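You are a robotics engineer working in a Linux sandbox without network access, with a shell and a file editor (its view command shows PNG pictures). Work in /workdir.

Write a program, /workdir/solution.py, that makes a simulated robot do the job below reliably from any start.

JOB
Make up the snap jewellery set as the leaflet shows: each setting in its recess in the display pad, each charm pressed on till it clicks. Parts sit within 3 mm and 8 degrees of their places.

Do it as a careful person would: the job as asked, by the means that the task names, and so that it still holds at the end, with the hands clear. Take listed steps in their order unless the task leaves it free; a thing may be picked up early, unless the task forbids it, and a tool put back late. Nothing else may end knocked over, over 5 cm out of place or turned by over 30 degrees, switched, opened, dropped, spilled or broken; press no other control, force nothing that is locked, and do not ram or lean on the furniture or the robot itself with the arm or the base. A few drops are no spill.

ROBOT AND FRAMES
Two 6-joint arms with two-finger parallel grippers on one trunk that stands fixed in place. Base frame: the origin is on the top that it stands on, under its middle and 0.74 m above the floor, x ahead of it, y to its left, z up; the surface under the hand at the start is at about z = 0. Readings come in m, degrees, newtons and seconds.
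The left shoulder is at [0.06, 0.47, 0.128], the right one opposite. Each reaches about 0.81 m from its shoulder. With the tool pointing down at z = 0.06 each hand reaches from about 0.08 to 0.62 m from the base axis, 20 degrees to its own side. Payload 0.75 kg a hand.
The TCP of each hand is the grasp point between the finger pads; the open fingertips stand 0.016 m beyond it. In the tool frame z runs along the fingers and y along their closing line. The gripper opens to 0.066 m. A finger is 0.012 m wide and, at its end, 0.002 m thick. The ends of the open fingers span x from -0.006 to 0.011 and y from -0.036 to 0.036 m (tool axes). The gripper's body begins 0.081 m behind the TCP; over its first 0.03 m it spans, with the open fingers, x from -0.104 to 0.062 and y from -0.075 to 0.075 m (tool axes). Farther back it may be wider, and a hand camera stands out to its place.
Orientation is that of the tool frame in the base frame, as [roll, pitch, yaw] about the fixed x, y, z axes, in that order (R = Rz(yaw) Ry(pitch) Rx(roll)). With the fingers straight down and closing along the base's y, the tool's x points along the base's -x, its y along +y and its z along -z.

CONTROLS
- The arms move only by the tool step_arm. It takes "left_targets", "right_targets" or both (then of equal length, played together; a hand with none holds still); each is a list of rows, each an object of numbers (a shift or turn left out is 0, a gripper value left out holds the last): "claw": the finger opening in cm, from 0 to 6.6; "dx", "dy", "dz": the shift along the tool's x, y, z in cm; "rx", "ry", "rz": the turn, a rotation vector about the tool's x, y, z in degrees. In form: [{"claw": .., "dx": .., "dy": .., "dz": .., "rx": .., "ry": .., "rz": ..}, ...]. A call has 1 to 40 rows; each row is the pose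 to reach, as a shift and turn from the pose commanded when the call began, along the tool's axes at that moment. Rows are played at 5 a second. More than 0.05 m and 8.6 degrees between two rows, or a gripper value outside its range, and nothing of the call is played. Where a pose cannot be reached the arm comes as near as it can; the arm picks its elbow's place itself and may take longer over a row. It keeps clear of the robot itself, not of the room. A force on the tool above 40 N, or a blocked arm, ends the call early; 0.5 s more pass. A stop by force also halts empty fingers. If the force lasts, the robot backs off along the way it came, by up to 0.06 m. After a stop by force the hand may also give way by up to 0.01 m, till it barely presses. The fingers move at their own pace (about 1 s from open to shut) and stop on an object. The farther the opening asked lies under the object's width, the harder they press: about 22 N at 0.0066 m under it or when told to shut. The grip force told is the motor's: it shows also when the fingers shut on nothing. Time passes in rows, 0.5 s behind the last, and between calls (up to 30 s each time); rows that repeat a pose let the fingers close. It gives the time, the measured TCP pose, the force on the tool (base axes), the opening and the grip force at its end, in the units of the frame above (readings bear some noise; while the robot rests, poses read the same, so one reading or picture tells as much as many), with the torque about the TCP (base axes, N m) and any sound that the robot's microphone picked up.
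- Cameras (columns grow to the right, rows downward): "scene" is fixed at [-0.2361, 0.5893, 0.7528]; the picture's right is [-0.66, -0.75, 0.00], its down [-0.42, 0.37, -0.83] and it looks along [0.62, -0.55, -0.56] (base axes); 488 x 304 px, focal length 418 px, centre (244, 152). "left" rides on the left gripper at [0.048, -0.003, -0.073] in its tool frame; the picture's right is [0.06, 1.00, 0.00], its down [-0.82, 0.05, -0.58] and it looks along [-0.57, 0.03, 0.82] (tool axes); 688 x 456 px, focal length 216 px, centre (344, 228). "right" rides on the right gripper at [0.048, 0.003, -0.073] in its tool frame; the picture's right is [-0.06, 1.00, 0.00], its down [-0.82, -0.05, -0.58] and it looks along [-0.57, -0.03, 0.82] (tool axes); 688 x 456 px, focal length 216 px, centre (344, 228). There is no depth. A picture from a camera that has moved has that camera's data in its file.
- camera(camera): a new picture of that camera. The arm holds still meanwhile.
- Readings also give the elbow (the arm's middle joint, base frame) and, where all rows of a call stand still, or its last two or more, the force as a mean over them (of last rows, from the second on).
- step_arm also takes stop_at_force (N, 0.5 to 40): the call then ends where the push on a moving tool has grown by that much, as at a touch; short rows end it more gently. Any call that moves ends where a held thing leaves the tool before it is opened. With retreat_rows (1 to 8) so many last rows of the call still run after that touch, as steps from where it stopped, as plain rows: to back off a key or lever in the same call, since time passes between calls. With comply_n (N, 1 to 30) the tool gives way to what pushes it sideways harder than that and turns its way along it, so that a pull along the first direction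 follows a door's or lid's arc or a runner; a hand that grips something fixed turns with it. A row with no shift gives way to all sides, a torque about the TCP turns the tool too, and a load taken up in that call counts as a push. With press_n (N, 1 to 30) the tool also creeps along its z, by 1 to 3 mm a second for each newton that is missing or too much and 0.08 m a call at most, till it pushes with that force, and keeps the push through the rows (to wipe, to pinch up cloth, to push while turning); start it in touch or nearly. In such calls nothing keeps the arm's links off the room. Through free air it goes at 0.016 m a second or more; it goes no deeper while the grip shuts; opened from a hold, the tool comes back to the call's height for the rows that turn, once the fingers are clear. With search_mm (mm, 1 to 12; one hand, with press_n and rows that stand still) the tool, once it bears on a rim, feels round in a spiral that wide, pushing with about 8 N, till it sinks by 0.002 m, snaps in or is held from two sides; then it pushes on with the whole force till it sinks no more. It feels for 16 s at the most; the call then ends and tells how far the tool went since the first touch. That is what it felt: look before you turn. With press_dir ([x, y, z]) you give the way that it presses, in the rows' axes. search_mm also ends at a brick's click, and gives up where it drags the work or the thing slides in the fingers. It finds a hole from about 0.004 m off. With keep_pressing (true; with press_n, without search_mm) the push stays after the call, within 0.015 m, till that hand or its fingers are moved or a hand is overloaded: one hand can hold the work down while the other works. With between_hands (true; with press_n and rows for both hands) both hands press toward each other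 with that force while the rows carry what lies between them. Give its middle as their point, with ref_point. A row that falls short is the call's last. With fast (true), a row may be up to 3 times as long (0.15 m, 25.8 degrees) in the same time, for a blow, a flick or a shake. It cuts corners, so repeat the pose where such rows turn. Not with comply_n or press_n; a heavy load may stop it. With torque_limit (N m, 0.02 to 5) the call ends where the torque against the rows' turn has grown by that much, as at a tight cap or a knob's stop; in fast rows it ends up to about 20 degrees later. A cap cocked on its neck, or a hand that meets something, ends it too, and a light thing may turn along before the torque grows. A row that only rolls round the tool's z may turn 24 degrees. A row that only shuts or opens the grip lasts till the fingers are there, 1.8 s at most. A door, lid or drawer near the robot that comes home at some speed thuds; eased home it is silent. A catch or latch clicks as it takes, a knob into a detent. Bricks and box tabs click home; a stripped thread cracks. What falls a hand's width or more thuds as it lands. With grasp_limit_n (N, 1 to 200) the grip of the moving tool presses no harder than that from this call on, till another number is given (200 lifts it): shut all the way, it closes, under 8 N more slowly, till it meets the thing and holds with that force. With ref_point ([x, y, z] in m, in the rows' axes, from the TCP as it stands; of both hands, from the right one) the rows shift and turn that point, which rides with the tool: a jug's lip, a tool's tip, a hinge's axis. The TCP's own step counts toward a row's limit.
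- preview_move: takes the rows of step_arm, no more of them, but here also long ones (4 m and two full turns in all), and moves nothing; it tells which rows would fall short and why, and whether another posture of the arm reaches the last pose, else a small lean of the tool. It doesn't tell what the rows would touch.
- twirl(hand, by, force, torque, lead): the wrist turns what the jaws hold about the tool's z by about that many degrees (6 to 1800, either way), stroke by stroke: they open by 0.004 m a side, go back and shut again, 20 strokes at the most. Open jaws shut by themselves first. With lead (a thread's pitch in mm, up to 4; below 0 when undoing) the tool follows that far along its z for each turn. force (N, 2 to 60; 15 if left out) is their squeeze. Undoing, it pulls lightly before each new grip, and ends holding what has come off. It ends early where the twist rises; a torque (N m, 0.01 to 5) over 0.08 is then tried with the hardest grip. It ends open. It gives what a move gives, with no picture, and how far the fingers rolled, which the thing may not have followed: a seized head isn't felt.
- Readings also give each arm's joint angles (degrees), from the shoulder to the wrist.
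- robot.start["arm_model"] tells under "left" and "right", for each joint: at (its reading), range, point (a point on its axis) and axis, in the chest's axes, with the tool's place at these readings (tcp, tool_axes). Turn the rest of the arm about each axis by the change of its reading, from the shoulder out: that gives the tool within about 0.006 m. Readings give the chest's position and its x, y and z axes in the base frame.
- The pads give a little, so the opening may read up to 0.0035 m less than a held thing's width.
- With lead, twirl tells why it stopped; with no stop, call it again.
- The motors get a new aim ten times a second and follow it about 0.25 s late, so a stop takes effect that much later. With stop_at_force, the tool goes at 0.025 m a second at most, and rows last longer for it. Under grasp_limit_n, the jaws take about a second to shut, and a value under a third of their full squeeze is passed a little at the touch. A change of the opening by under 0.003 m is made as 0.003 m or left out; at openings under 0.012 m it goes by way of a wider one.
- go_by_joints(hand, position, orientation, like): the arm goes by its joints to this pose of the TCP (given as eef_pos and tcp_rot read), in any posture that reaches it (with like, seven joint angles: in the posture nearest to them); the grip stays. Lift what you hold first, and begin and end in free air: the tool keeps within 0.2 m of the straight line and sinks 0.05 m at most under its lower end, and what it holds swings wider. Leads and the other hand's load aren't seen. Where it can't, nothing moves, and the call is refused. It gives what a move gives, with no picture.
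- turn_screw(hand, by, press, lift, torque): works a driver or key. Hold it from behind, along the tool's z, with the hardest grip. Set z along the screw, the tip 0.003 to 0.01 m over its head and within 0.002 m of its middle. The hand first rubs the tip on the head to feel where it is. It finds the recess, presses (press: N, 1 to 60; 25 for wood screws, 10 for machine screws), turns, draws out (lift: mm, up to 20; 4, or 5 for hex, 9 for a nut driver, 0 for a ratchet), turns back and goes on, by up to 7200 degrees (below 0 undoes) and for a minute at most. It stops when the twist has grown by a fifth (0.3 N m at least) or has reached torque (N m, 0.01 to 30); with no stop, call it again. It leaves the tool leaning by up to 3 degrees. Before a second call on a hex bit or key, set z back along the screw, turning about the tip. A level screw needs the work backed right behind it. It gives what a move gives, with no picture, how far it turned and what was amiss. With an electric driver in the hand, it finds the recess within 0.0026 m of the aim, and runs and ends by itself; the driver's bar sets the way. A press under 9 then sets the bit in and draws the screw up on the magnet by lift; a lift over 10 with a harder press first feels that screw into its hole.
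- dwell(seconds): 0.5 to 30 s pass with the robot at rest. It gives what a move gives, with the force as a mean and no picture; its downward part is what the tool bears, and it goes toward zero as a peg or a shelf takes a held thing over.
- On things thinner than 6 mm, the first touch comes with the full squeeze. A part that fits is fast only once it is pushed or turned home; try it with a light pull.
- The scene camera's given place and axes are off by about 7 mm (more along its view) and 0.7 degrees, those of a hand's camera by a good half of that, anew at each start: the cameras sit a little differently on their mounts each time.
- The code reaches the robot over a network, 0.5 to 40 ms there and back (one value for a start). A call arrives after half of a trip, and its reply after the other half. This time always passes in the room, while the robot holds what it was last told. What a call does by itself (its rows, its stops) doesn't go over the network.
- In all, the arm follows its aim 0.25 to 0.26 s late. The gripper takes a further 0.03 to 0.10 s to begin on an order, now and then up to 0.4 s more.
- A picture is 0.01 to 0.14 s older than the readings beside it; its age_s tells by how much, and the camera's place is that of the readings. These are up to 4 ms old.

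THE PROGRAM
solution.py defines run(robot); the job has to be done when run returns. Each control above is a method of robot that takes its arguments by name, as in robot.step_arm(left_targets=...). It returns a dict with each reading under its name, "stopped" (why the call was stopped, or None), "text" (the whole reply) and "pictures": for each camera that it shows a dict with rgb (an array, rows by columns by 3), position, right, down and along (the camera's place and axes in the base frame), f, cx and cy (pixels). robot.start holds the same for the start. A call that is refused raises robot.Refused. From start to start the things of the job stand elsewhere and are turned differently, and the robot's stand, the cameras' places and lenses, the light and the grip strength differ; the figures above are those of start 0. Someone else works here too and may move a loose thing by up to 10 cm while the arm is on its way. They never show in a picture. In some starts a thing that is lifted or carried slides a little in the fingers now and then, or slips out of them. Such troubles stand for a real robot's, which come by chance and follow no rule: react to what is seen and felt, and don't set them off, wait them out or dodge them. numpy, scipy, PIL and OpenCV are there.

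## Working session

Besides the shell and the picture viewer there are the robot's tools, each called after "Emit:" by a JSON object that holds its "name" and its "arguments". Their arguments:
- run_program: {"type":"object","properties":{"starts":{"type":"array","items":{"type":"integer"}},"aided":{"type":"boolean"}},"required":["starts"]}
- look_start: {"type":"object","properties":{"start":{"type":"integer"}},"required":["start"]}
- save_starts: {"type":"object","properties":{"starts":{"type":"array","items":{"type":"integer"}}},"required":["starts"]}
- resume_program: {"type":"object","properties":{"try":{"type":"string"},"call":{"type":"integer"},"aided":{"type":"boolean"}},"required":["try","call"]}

Start 0 reads:
clock: 0.0
left_eef_pos: [0.3945, 0.4691, 0.2023]
left_tcp_rot: [179.9, -1.1, 180.0]
left_contact_force: [0.1, 0.2, 0.5]
left_torque: [-0.04, -0.02, 0.0]
left_grip_width: 0.066
left_grip_force: 0.1
left_joint angles: [0.2, -3.7, 0.0, 99.3, -0.1, 85.5, 0.2]
left_elbow: [0.0999, 0.4701, 0.431]
right_eef_pos: [0.3112, -0.4595, 0.3161]
right_tcp_rot: [-179.9, -1.0, 179.6]
right_contact_force: [0.8, -0.9, -0.4]
right_torque: [-0.01, 0.01, -0.01]
right_grip_width: 0.066
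right_grip_force: 0.0
right_joint angles: [2.4, -17.5, 0.0, 91.3, -0.1, 107.3, 2.7]
right_elbow: [0.027, -0.4709, 0.4321]
chest position: [0.0, 0.0, 0.1281]
chest axes: [[1.0, 0.0004, 0.0], [-0.0004, 1.0, 0.0], [0.0, 0.0, 1.0]]
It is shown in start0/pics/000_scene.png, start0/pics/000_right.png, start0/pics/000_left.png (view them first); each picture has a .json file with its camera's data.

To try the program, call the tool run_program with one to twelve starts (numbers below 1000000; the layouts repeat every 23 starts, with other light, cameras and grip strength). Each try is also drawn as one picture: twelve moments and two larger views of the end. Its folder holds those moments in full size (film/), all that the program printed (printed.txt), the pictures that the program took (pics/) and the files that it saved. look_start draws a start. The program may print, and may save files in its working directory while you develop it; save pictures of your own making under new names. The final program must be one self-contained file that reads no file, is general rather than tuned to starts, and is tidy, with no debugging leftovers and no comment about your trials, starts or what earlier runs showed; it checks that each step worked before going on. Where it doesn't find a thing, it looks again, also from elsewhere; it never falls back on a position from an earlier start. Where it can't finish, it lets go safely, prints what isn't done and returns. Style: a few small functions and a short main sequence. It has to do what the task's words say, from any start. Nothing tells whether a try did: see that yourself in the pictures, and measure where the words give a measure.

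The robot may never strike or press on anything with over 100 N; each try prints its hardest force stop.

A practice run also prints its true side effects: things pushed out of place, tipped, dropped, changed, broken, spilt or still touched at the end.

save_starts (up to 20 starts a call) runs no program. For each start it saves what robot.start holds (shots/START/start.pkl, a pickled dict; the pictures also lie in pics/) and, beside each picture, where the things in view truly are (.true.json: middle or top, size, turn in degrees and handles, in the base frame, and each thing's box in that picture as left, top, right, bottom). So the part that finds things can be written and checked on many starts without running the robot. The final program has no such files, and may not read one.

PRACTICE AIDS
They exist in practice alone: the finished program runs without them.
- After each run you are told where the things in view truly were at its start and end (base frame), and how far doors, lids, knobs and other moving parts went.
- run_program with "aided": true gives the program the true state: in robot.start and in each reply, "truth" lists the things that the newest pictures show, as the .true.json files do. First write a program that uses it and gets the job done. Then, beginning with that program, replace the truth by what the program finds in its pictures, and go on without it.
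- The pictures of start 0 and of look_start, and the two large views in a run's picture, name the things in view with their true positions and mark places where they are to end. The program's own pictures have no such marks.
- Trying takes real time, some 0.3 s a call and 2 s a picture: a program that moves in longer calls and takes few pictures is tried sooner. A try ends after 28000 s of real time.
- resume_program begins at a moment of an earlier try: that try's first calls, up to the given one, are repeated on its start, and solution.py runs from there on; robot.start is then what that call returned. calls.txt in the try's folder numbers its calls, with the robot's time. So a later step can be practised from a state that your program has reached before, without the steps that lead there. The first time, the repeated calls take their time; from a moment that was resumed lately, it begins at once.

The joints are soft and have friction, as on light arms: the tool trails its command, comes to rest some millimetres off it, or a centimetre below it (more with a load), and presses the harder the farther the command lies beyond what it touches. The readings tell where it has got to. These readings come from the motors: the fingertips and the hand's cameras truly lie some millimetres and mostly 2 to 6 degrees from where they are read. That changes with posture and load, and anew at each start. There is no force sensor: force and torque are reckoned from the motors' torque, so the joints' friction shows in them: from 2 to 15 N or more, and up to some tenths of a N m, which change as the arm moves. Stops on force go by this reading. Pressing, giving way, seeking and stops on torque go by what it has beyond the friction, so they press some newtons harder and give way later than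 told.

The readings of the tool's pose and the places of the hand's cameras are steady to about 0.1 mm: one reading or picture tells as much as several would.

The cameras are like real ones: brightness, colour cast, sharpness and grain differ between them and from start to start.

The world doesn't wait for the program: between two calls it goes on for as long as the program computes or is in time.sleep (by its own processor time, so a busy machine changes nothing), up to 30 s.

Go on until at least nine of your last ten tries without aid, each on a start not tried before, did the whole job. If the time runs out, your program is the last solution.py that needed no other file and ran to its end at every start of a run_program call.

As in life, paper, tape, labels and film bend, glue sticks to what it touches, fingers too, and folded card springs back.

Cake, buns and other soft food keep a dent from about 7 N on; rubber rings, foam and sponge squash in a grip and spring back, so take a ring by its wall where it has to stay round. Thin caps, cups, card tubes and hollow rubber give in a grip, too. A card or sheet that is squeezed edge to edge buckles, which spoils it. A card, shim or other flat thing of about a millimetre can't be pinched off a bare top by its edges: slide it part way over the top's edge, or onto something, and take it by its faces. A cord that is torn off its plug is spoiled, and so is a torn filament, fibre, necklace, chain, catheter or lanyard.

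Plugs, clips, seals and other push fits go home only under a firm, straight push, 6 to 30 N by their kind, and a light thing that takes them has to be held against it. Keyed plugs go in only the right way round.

```bash
cd /workdir; ls -laR . | head -50; cat start0/pics/*.json; nproc; python3 -c "import cv2, scipy, numpy; print(cv2.__version__, scipy.__version__, numpy.__version__)"
```

```text
.:
total 16
drwxr-xr-x  4 agent agent 4096 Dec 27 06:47 .
drwxr-xr-x 22 root  root  4096 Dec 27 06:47 ..
drwxr-xr-x  2 agent agent 4096 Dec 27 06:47 pics
drwxr-xr-x  3 agent agent 4096 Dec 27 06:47 start0

./pics:
total 8
drwxr-xr-x 2 agent agent 4096 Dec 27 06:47 .
drwxr-xr-x 4 agent agent 4096 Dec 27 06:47 ..

./start0:
total 12
drwxr-xr-x 3 agent agent 4096 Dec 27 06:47 .
drwxr-xr-x 4 agent agent 4096 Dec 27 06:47 ..
drwxr-xr-x 2 agent agent 4096 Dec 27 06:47 pics

./start0/pics:
total 1144
drwxr-xr-x 2 agent agent   4096 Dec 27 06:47 .
drwxr-xr-x 3 agent agent   4096 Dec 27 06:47 ..
-rw-r--r-- 1 agent agent    195 Jan  1  1970 000_left.json
-rw-r--r-- 1 agent agent 384835 Jan  1  1970 000_left.png
-rw-r--r-- 1 agent agent    201 Jan  1  1970 000_right.json
-rw-r--r-- 1 agent agent 511090 Jan  1  1970 000_right.png
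-rw-r--r-- 1 agent agent    198 Jan  1  1970 000_scene.json
-rw-r--r-- 1 agent agent 250671 Jan  1  1970 000_scene.png
{"position": [0.3484, 0.466, 0.2767], "right": [-0.059, 0.9983, 0.0035], "down": [0.8281, 0.047, 0.5585], "along": [0.5574, 0.0359, -0.8295], "f": 216.5, "cx": 344.0, "cy": 228.0, "age_s": 0.031}{"position": [0.2644, -0.4562, 0.3897], "right": [0.0673, 0.9977, -0.0022], "down": [0.8269, -0.0546, 0.5598], "along": [0.5584, -0.0395, -0.8286], "f": 216.5, "cx": 344.0, "cy": 228.0, "age_s": 0.046}{"position": [-0.2361, 0.5893, 0.7528], "right": [-0.6618, -0.7497, 0.0], "down": [-0.422, 0.3725, -0.8265], "along": [0.6196, -0.547, -0.5629], "f": 417.6, "cx": 244.0, "cy": 152.0, "age_s": 0.078}2
4.12.0 1.16.1 2.3.5
```

View /workdir/start0/pics/000_scene.png

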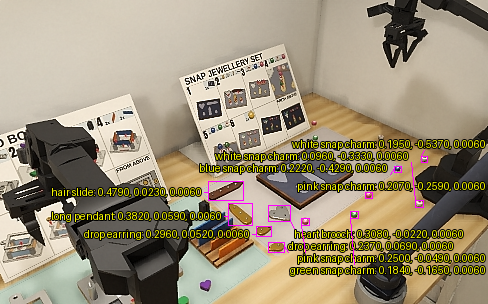

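View /workdir/start0/pics/000_right.png

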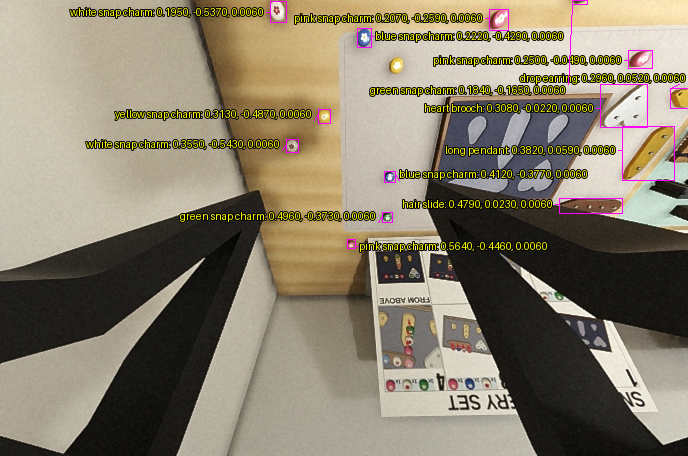

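View /workdir/start0/pics/000_left.png

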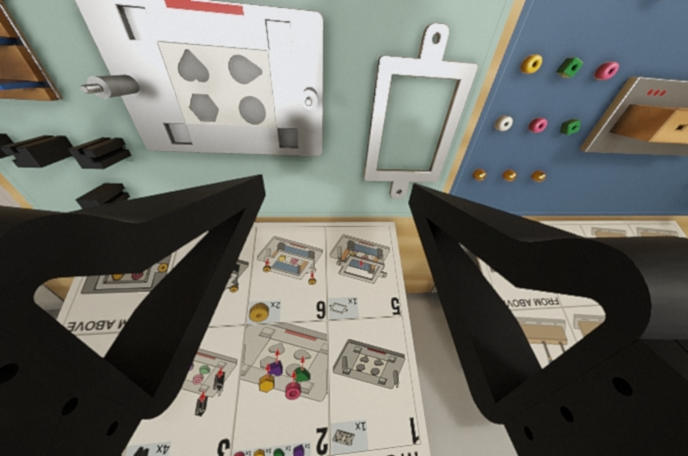

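Emit:
{"name": "save_starts", "arguments": {"starts": [0,1,2,3,4,5,6,7,8,9,10,11,12,13,14,15,16,17,18,19]}}

```text
shots/0: start.pkl, pics/000_scene.true.json, pics/000_right.true.json, pics/000_left.true.json
shots/1: start.pkl, pics/000_scene.true.json, pics/000_right.true.json, pics/000_left.true.json
shots/2: start.pkl, pics/000_scene.true.json, pics/000_right.true.json, pics/000_left.true.json
shots/3: start.pkl, pics/000_scene.true.json, pics/000_right.true.json, pics/000_left.true.json
shots/4: start.pkl, pics/000_scene.true.json, pics/000_right.true.json, pics/000_left.true.json
shots/5: start.pkl, pics/000_scene.true.json, pics/000_right.true.json, pics/000_left.true.json
shots/6: start.pkl, pics/000_scene.true.json, pics/000_right.true.json, pics/000_left.true.json
shots/7: start.pkl, pics/000_scene.true.json, pics/000_right.true.json, pics/000_left.true.json
shots/8: start.pkl, pics/000_scene.true.json, pics/000_right.true.json, pics/000_left.true.json
shots/9: start.pkl, pics/000_scene.true.json, pics/000_right.true.json, pics/000_left.true.json
shots/10: start.pkl, pics/000_scene.true.json, pics/000_right.true.json, pics/000_left.true.json
shots/11: start.pkl, pics/000_scene.true.json, pics/000_right.true.json, pics/000_left.true.json
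shots/12: start.pkl, pics/000_scene.true.json, pics/000_right.true.json, pics/000_left.true.json
shots/13: start.pkl, pics/000_scene.true.json, pics/000_right.true.json, pics/000_left.true.json
shots/14: start.pkl, pics/000_scene.true.json, pics/000_right.true.json, pics/000_left.true.json
shots/15: start.pkl, pics/000_scene.true.json, pics/000_right.true.json, pics/000_left.true.json
shots/16: start.pkl, pics/000_scene.true.json, pics/000_right.true.json, pics/000_left.true.json
shots/17: start.pkl, pics/000_scene.true.json, pics/000_right.true.json, pics/000_left.true.json
shots/18: start.pkl, pics/000_scene.true.json, pics/000_right.true.json, pics/000_left.true.json
shots/19: start.pkl, pics/000_scene.true.json, pics/000_right.true.json, pics/000_left.true.json
```

Emit:
{"name": "look_start", "arguments": {"start": 1}}

```text
clock: 0.0
left_eef_pos: [0.3959, 0.4685, 0.2712]
left_tcp_rot: [179.9, -1.1, -180.0]
left_contact_force: [0.9, 0.2, 0.5]
left_torque: [0.01, 0.0, 0.0]
left_grip_width: 0.0659
left_grip_force: 0.1
left_joint angles: [0.3, -3.2, 0.0, 85.5, -0.1, 98.9, 0.3]
left_elbow: [0.103, 0.47, 0.4311]
right_eef_pos: [0.3034, -0.3805, 0.2786]
right_tcp_rot: [-179.6, -0.9, 179.9]
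right_contact_force: [-0.7, -0.3, -0.7]
right_torque: [0.0, -0.02, -0.01]
right_grip_width: 0.0659
right_grip_force: 0.0
right_joint angles: [20.2, -17.5, 0.0, 98.7, -0.1, 99.9, 20.2]
right_elbow: [0.0291, -0.4819, 0.4321]
chest position: [0.0, 0.0002, 0.1278]
chest axes: [[1.0, 0.0, 0.0], [0.0, 1.0, 0.0], [0.0, 0.0, 1.0]]
pictures: runs/002_start1/pics/000_scene.png, runs/002_start1/pics/000_right.png, runs/002_start1/pics/000_left.png
```

```bash
cd /workdir; ls shots/0 shots/0/pics; for f in shots/0/pics/*.true.json; do echo $f; cat $f; echo; done; python3 -c "
import pickle
d=pickle.load(open('shots/0/start.pkl','rb'))
for k,v in d.items():
    if k=='pictures':
        for c,p in v.items(): print(c,{a:(b if a!='rgb' else b.shape) for a,b in p.items()})
    else: print(k,repr(v))
"
```

```text
shots/0:
pics
start.pkl

shots/0/pics:
000_left.json
000_left.png
000_left.true.json
000_right.json
000_right.png
000_right.true.json
000_scene.json
000_scene.png
000_scene.true.json
shots/0/pics/000_left.true.json
{"time_s": 0.0, "things": [{"name": "hair slide", "centre": [0.479, 0.023, 0.006], "size": [0.118, 0.028, 0.012], "yaw": -94.0, "tilt": 0, "foot_top_z": [0.0, 0.012]}, {"name": "long pendant", "centre": [0.382, 0.059, 0.006], "size": [0.029, 0.089, 0.012], "yaw": -93.0, "tilt": 0, "foot_top_z": [0.0, 0.012]}, {"name": "heart brooch", "centre": [0.308, -0.022, 0.006], "size": [0.058, 0.056, 0.012], "yaw": -88.0, "tilt": 0, "foot_top_z": [0.0, 0.012]}, {"name": "drop earring", "centre": [0.237, 0.069, 0.006], "size": [0.026, 0.039, 0.012], "yaw": -23.0, "tilt": 0, "foot_top_z": [0.0, 0.012]}, {"name": "drop earring", "centre": [0.296, 0.052, 0.006], "size": [0.026, 0.039, 0.012], "yaw": 165.0, "tilt": 0, "foot_top_z": [0.0, 0.012]}, {"name": "pink snap charm", "centre":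 [0.207, -0.259, 0.006], "size": [0.018, 0.018, 0.011], "yaw": -89.0, "tilt": 0, "foot_top_z": [0.0, 0.011]}, {"name": "white snap charm", "centre": [0.096, -0.333, 0.006], "size": [0.018, 0.018, 0.011], "yaw": 21.0, "tilt": 0, "foot_top_z": [0.0, 0.011]}, {"name": "blue snap charm", "centre": [0.412, -0.377, 0.006], "size": [0.018, 0.018, 0.011], "yaw": 175.0, "tilt": 0, "foot_top_z": [0.0, 0.011]}, {"name": "pink snap charm", "centre": [0.564, -0.446, 0.006], "size": [0.018, 0.018, 0.011], "yaw": -162.0, "tilt": 0, "foot_top_z": [0.0, 0.011]}, {"name": "green snap charm", "centre": [0.496, -0.373, 0.006], "size": [0.018, 0.018, 0.011], "yaw": 27.0, "tilt": 0, "foot_top_z": [0.0, 0.011]}, {"name": "white snap charm", "centre": [0.195, -0.537, 0.006], "size": [0.018, 0.018, 0.011], "yaw": 66.0, "tilt": 0, "foot_top_z": [0.0, 0.011]}, {"name": "pink snap charm", "centre": [0.25, -0.049, 0.006], "size": [0.018, 0.018, 0.011], "yaw": 146.0, "tilt": 0, "foot_top_z": [0.0, 0.011]}, {"name": "blue snap charm", "centre": [0.222, -0.429, 0.006], "size": [0.018, 0.018, 0.011], "yaw": 148.0, "tilt": 0, "foot_top_z": [0.0, 0.011]}, {"name": "green snap charm", "centre": [0.184, -0.165, 0.006], "size": [0.018, 0.018, 0.011], "yaw": -11.0, "tilt": 0, "foot_top_z": [0.0, 0.011]}, {"name": "white snap charm", "centre": [0.355, -0.543, 0.006], "size": [0.018, 0.018, 0.011], "yaw": -116.0, "tilt": 0, "foot_top_z": [0.0, 0.011]}, {"name": "yellow snap charm", "centre": [0.313, -0.487, 0.006], "size": [0.018, 0.018, 0.011], "yaw": -149.0, "tilt": 0, "foot_top_z": [0.0, 0.011]}]}
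shots/0/pics/000_right.true.json
{"time_s": 0.0, "things": [{"name": "hair slide", "centre": [0.479, 0.023, 0.006], "size": [0.118, 0.028, 0.012], "yaw": -94.0, "tilt": 0, "foot_top_z": [0.0, 0.012], "box": [559, 198, 622, 213]}, {"name": "long pendant", "centre": [0.382, 0.059, 0.006], "size": [0.029, 0.089, 0.012], "yaw": -93.0, "tilt": 0, "foot_top_z": [0.0, 0.012], "box": [622, 126, 674, 180]}, {"name": "heart brooch", "centre": [0.308, -0.022, 0.006], "size": [0.058, 0.056, 0.012], "yaw": -88.0, "tilt": 0, "foot_top_z": [0.0, 0.012], "box": [600, 84, 647, 127]}, {"name": "drop earring", "centre": [0.237, 0.069, 0.006], "size": [0.026, 0.039, 0.012], "yaw": -23.0, "tilt": 0, "foot_top_z": [0.0, 0.012]}, {"name": "drop earring", "centre": [0.296, 0.052, 0.006], "size": [0.026, 0.039, 0.012], "yaw": 165.0, "tilt": 0, "foot_top_z": [0.0, 0.012], "box": [670, 88, 688, 108]}, {"name": "pink snap charm", "centre": [0.207, -0.259, 0.006], "size": [0.018, 0.018, 0.011], "yaw": -89.0, "tilt": 0, "foot_top_z": [0.0, 0.011], "box": [489, 9, 508, 30]}, {"name": "white snap charm", "centre": [0.096, -0.333, 0.006], "size": [0.018, 0.018, 0.011], "yaw": 21.0, "tilt": 0, "foot_top_z": [0.0, 0.011]}, {"name": "blue snap charm", "centre": [0.412, -0.377, 0.006], "size": [0.018, 0.018, 0.011], "yaw": 175.0, "tilt": 0, "foot_top_z": [0.0, 0.011], "box": [384, 171, 395, 182]}, {"name": "pink snap charm", "centre": [0.564, -0.446, 0.006], "size": [0.018, 0.018, 0.011], "yaw": -162.0, "tilt": 0, "foot_top_z": [0.0, 0.011], "box": [347, 239, 355, 248]}, {"name": "green snap charm", "centre": [0.496, -0.373, 0.006], "size": [0.018, 0.018, 0.011], "yaw": 27.0, "tilt": 0, "foot_top_z": [0.0, 0.011], "box": [382, 212, 392, 222]}, {"name": "white snap charm", "centre": [0.195, -0.537, 0.006], "size":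 [0.018, 0.018, 0.011], "yaw": 66.0, "tilt": 0, "foot_top_z": [0.0, 0.011], "box": [270, 1, 286, 22]}, {"name": "pink snap charm", "centre": [0.25, -0.049, 0.006], "size": [0.018, 0.018, 0.011], "yaw": 146.0, "tilt": 0, "foot_top_z": [0.0, 0.011], "box": [628, 50, 652, 68]}, {"name": "blue snap charm", "centre": [0.222, -0.429, 0.006], "size": [0.018, 0.018, 0.011], "yaw": 148.0, "tilt": 0, "foot_top_z": [0.0, 0.011], "box": [357, 28, 371, 47]}, {"name": "green snap charm", "centre": [0.184, -0.165, 0.006], "size": [0.018, 0.018, 0.011], "yaw": -11.0, "tilt": 0, "foot_top_z": [0.0, 0.011], "box": [572, 0, 587, 4]}, {"name": "white snap charm", "centre": [0.355, -0.543, 0.006], "size": [0.018, 0.018, 0.011], "yaw": -116.0, "tilt": 0, "foot_top_z": [0.0, 0.011], "box": [286, 139, 298, 152]}, {"name": "yellow snap charm", "centre": [0.313, -0.487, 0.006], "size": [0.018, 0.018, 0.011], "yaw": -149.0, "tilt": 0, "foot_top_z": [0.0, 0.011], "box": [318, 109, 330, 123]}]}
shots/0/pics/000_scene.true.json
{"time_s": 0.0, "things": [{"name": "hair slide", "centre": [0.479, 0.023, 0.006], "size": [0.118, 0.028, 0.012], "yaw": -94.0, "tilt": 0, "foot_top_z": [0.0, 0.012], "box": [208, 181, 243, 200]}, {"name": "long pendant", "centre": [0.382, 0.059, 0.006], "size": [0.029, 0.089, 0.012], "yaw": -93.0, "tilt": 0, "foot_top_z": [0.0, 0.012], "box": [228, 203, 252, 225]}, {"name": "heart brooch", "centre": [0.308, -0.022, 0.006], "size": [0.058, 0.056, 0.012], "yaw": -88.0, "tilt": 0, "foot_top_z": [0.0, 0.012], "box": [268, 205, 290, 221]}, {"name": "drop earring", "centre": [0.237, 0.069, 0.006], "size": [0.026, 0.039, 0.012], "yaw": -23.0, "tilt": 0, "foot_top_z": [0.0, 0.012], "box": [268, 242, 284, 252]}, {"name": "drop earring", "centre": [0.296, 0.052, 0.006], "size": [0.026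, 0.039, 0.012], "yaw": 165.0, "tilt": 0, "foot_top_z": [0.0, 0.012], "box": [256, 226, 271, 236]}, {"name": "pink snap charm", "centre": [0.207, -0.259, 0.006], "size": [0.018, 0.018, 0.011], "yaw": -89.0, "tilt": 0, "foot_top_z": [0.0, 0.011], "box": [365, 192, 372, 198]}, {"name": "white snap charm", "centre": [0.096, -0.333, 0.006], "size": [0.018, 0.018, 0.011], "yaw": 21.0, "tilt": 0, "foot_top_z": [0.0, 0.011], "box": [415, 200, 423, 207]}, {"name": "blue snap charm", "centre": [0.412, -0.377, 0.006], "size": [0.018, 0.018, 0.011], "yaw": 175.0, "tilt": 0, "foot_top_z": [0.0, 0.011]}, {"name": "pink snap charm", "centre": [0.564, -0.446, 0.006], "size": [0.018, 0.018, 0.011], "yaw": -162.0, "tilt": 0, "foot_top_z": [0.0, 0.011]}, {"name": "green snap charm", "centre": [0.496, -0.373, 0.006], "size": [0.018, 0.018, 0.011], "yaw": 27.0, "tilt": 0, "foot_top_z": [0.0, 0.011]}, {"name": "white snap charm", "centre": [0.195, -0.537, 0.006], "size": [0.018, 0.018, 0.011], "yaw": 66.0, "tilt": 0, "foot_top_z": [0.0, 0.011], "box": [421, 156, 427, 162]}, {"name": "pink snap charm", "centre": [0.25, -0.049, 0.006], "size": [0.018, 0.018, 0.011], "yaw": 146.0, "tilt": 0, "foot_top_z": [0.0, 0.011], "box": [301, 218, 309, 225]}, {"name": "blue snap charm", "centre": [0.222, -0.429, 0.006], "size": [0.018, 0.018, 0.011], "yaw": 148.0, "tilt": 0, "foot_top_z": [0.0, 0.011], "box": [394, 166, 401, 172]}, {"name": "green snap charm", "centre": [0.184, -0.165, 0.006], "size": [0.018, 0.018, 0.011], "yaw": -11.0, "tilt": 0, "foot_top_z": [0.0, 0.011], "box": [350, 211, 358, 218]}, {"name": "white snap charm", "centre": [0.355, -0.543, 0.006], "size": [0.018, 0.018, 0.011], "yaw": -116.0, "tilt": 0, "foot_top_z": [0.0, 0.011]}, {"name": "yellow snap charm", "centre": [0.313, -0.487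, 0.006], "size": [0.018, 0.018, 0.011], "yaw": -149.0, "tilt": 0, "foot_top_z": [0.0, 0.011]}]}
stopped None
text 'clock: 0.0\nleft_eef_pos: [0.3945, 0.4691, 0.2023]\nleft_tcp_rot: [179.9, -1.1, 180.0]\nleft_contact_force: [0.1, 0.2, 0.5]\nleft_torque: [-0.04, -0.02, 0.0]\nleft_grip_width: 0.066\nleft_grip_force: 0.1\nleft_joint angles: [0.2, -3.7, 0.0, 99.3, -0.1, 85.5, 0.2]\nleft_elbow: [0.0999, 0.4701, 0.431]\nright_eef_pos: [0.3112, -0.4595, 0.3161]\nright_tcp_rot: [-179.9, -1.0, 179.6]\nright_contact_force: [0.8, -0.9, -0.4]\nright_torque: [-0.01, 0.01, -0.01]\nright_grip_width: 0.066\nright_grip_force: 0.0\nright_joint angles: [2.4, -17.5, 0.0, 91.3, -0.1, 107.3, 2.7]\nright_elbow: [0.027, -0.4709, 0.4321]\nchest position: [0.0, 0.0, 0.1281]\nchest axes: [[1.0, 0.0004, 0.0], [-0.0004, 1.0, 0.0], [0.0, 0.0, 1.0]]'
clock 0.0
left_eef_pos [0.3945, 0.4691, 0.2023]
left_tcp_rot [179.9, -1.1, 180.0]
left_contact_force [0.1, 0.2, 0.5]
left_torque [-0.04, -0.02, 0.0]
left_grip_width 0.066
left_grip_force 0.1
left_joint angles [0.2, -3.7, 0.0, 99.3, -0.1, 85.5, 0.2]
left_elbow [0.0999, 0.4701, 0.431]
right_eef_pos [0.3112, -0.4595, 0.3161]
right_tcp_rot [-179.9, -1.0, 179.6]
right_contact_force [0.8, -0.9, -0.4]
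right_torque [-0.01, 0.01, -0.01]
right_grip_width 0.066
right_grip_force 0.0
right_joint angles [2.4, -17.5, 0.0, 91.3, -0.1, 107.3, 2.7]
right_elbow [0.027, -0.4709, 0.4321]
chest position [0.0, 0.0, 0.1281]
chest axes [[1.0, 0.0004, 0.0], [-0.0004, 1.0, 0.0], [0.0, 0.0, 1.0]]
scene {'position': array([-0.2361,  0.5893,  0.7528]), 'right': array([-0.6618, -0.7497,  0.    ]), 'down': array([-0.422 ,  0.3725, -0.8265]), 'along': array([ 0.6196, -0.547 , -0.5629]), 'f': 417.6, 'cx': 244.0, 'cy': 152.0, 'age_s': 0.078, 'rgb': (304, 488, 3)}
right {'position': array([ 0.2644, -0.4562,  0.3897]), 'right': array([ 0.0673,  0.9977, -0.0022]), 'down': array([ 0.8269, -0.0546,  0.5598]), 'along': array([ 0.5584, -0.0395, -0.8286]), 'f': 216.5, 'cx': 344.0, 'cy': 228.0, 'age_s': 0.046, 'rgb': (456, 688, 3)}
left {'position': array([0.3484, 0.466 , 0.2767]), 'right': array([-0.059 ,  0.9983,  0.0035]), 'down': array([0.8281, 0.047 , 0.5585]), 'along': array([ 0.5574,  0.0359, -0.8295]), 'f': 216.5, 'cx': 344.0, 'cy': 228.0, 'age_s': 0.031, 'rgb': (456, 688, 3)}
arm_model {'left': {'at': [0.21, -3.72, 0.0, 99.35, -0.06, 85.49, 0.19], 'range': [[-175.0, 175.0], [-104.0, 70.0], [0.0, 0.0], [2.0, 178.0], [-175.0, 175.0], [-105.0, 126.0], [-175.0, 175.0]], 'point': [[0.06, 0.47, -0.048], [0.06, 0.47, 0.0], [0.06, 0.47, 0.0], [0.0999, 0.4699, 0.3033], [0.299, 0.4691, 0.2837], [0.3985, 0.4687, 0.2739], [0.3965, 0.4689, 0.1691]], 'axis': [[0.0, 0.0, -1.0], [0.0037, 1.0, 0.0], [0.0, 0.0, 0.0], [0.0037, 1.0, 0.0], [-0.9952, 0.0037, 0.098], [0.0038, 1.0, 0.0011], [0.0194, -0.0012, 0.9998]], 'slides': [False, False, False, False, False, False, False], 'tcp': [0.3947, 0.469, 0.0742], 'tool_axes': [[-0.9998, -0.0003, 0.0186], [-0.0002, 1.0, 0.0012], [-0.0186, 0.0012, -0.9998]]}, 'right': {'at':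 [2.43, -17.48, 0.0, 91.25, -0.09, 107.26, 2.74], 'range': [[-175.0, 175.0], [-104.0, 70.0], [0.0, 0.0], [2.0, 178.0], [-175.0, 175.0], [-105.0, 126.0], [-175.0, 175.0]], 'point': [[0.06, -0.47, -0.048], [0.06, -0.47, 0.0], [0.06, -0.47, 0.0], [0.0267, -0.4714, 0.3041], [0.2186, -0.4633, 0.3599], [0.3145, -0.4592, 0.3879], [0.3126, -0.4594, 0.2832]], 'axis': [[0.0, 0.0, 1.0], [-0.0424, 0.9991, 0.0], [0.0, 0.0, 0.0], [-0.0424, 0.9991, 0.0], [0.9593, 0.0408, 0.2794], [-0.042, 0.9991, -0.0014], [-0.018, -0.0022, -0.9998]], 'slides': [False, False, False, False, False, False, False], 'tcp': [0.311, -0.4596, 0.1882], 'tool_axes': [[-0.9998, 0.0067, 0.0172], [0.0066, 1.0, -0.0023], [-0.0172, -0.0022, -0.9998]]}}
```

Emit:
{"name": "save_starts", "arguments": {"starts": [20,21,22,23,24,25]}}

```text
shots/20: start.pkl, pics/000_scene.true.json, pics/000_right.true.json, pics/000_left.true.json
shots/21: start.pkl, pics/000_scene.true.json, pics/000_right.true.json, pics/000_left.true.json
shots/22: start.pkl, pics/000_scene.true.json, pics/000_right.true.json, pics/000_left.true.json
shots/23: start.pkl, pics/000_scene.true.json, pics/000_right.true.json, pics/000_left.true.json
shots/24: start.pkl, pics/000_scene.true.json, pics/000_right.true.json, pics/000_left.true.json
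shots/25: start.pkl, pics/000_scene.true.json, pics/000_right.true.json, pics/000_left.true.json
```

```bash
cd /workdir; mkdir -p v; cat > mont.py <<'E'
import pickle,cv2,numpy as np,sys
def load(s): return pickle.load(open(f'shots/{s}/start.pkl','rb'))
for k,(a,b) in enumerate([(0,6),(6,12),(12,18),(18,24)]):
    ims=[cv2.resize(load(s)['pictures']['scene']['rgb'],None,fx=1.7,fy=1.7,interpolation=cv2.INTER_CUBIC) for s in range(a,b)]
    for s,i in zip(range(a,b),ims): cv2.putText(i,str(s),(5,25),0,1,(255,0,0),2)
    m=np.vstack([np.hstack(ims[i:i+2]) for i in (0,2,4)])
    cv2.imwrite(f'v/scenes{k}.png',m[...,::-1])
E
python3 mont.py
```

```text
(no output)
```

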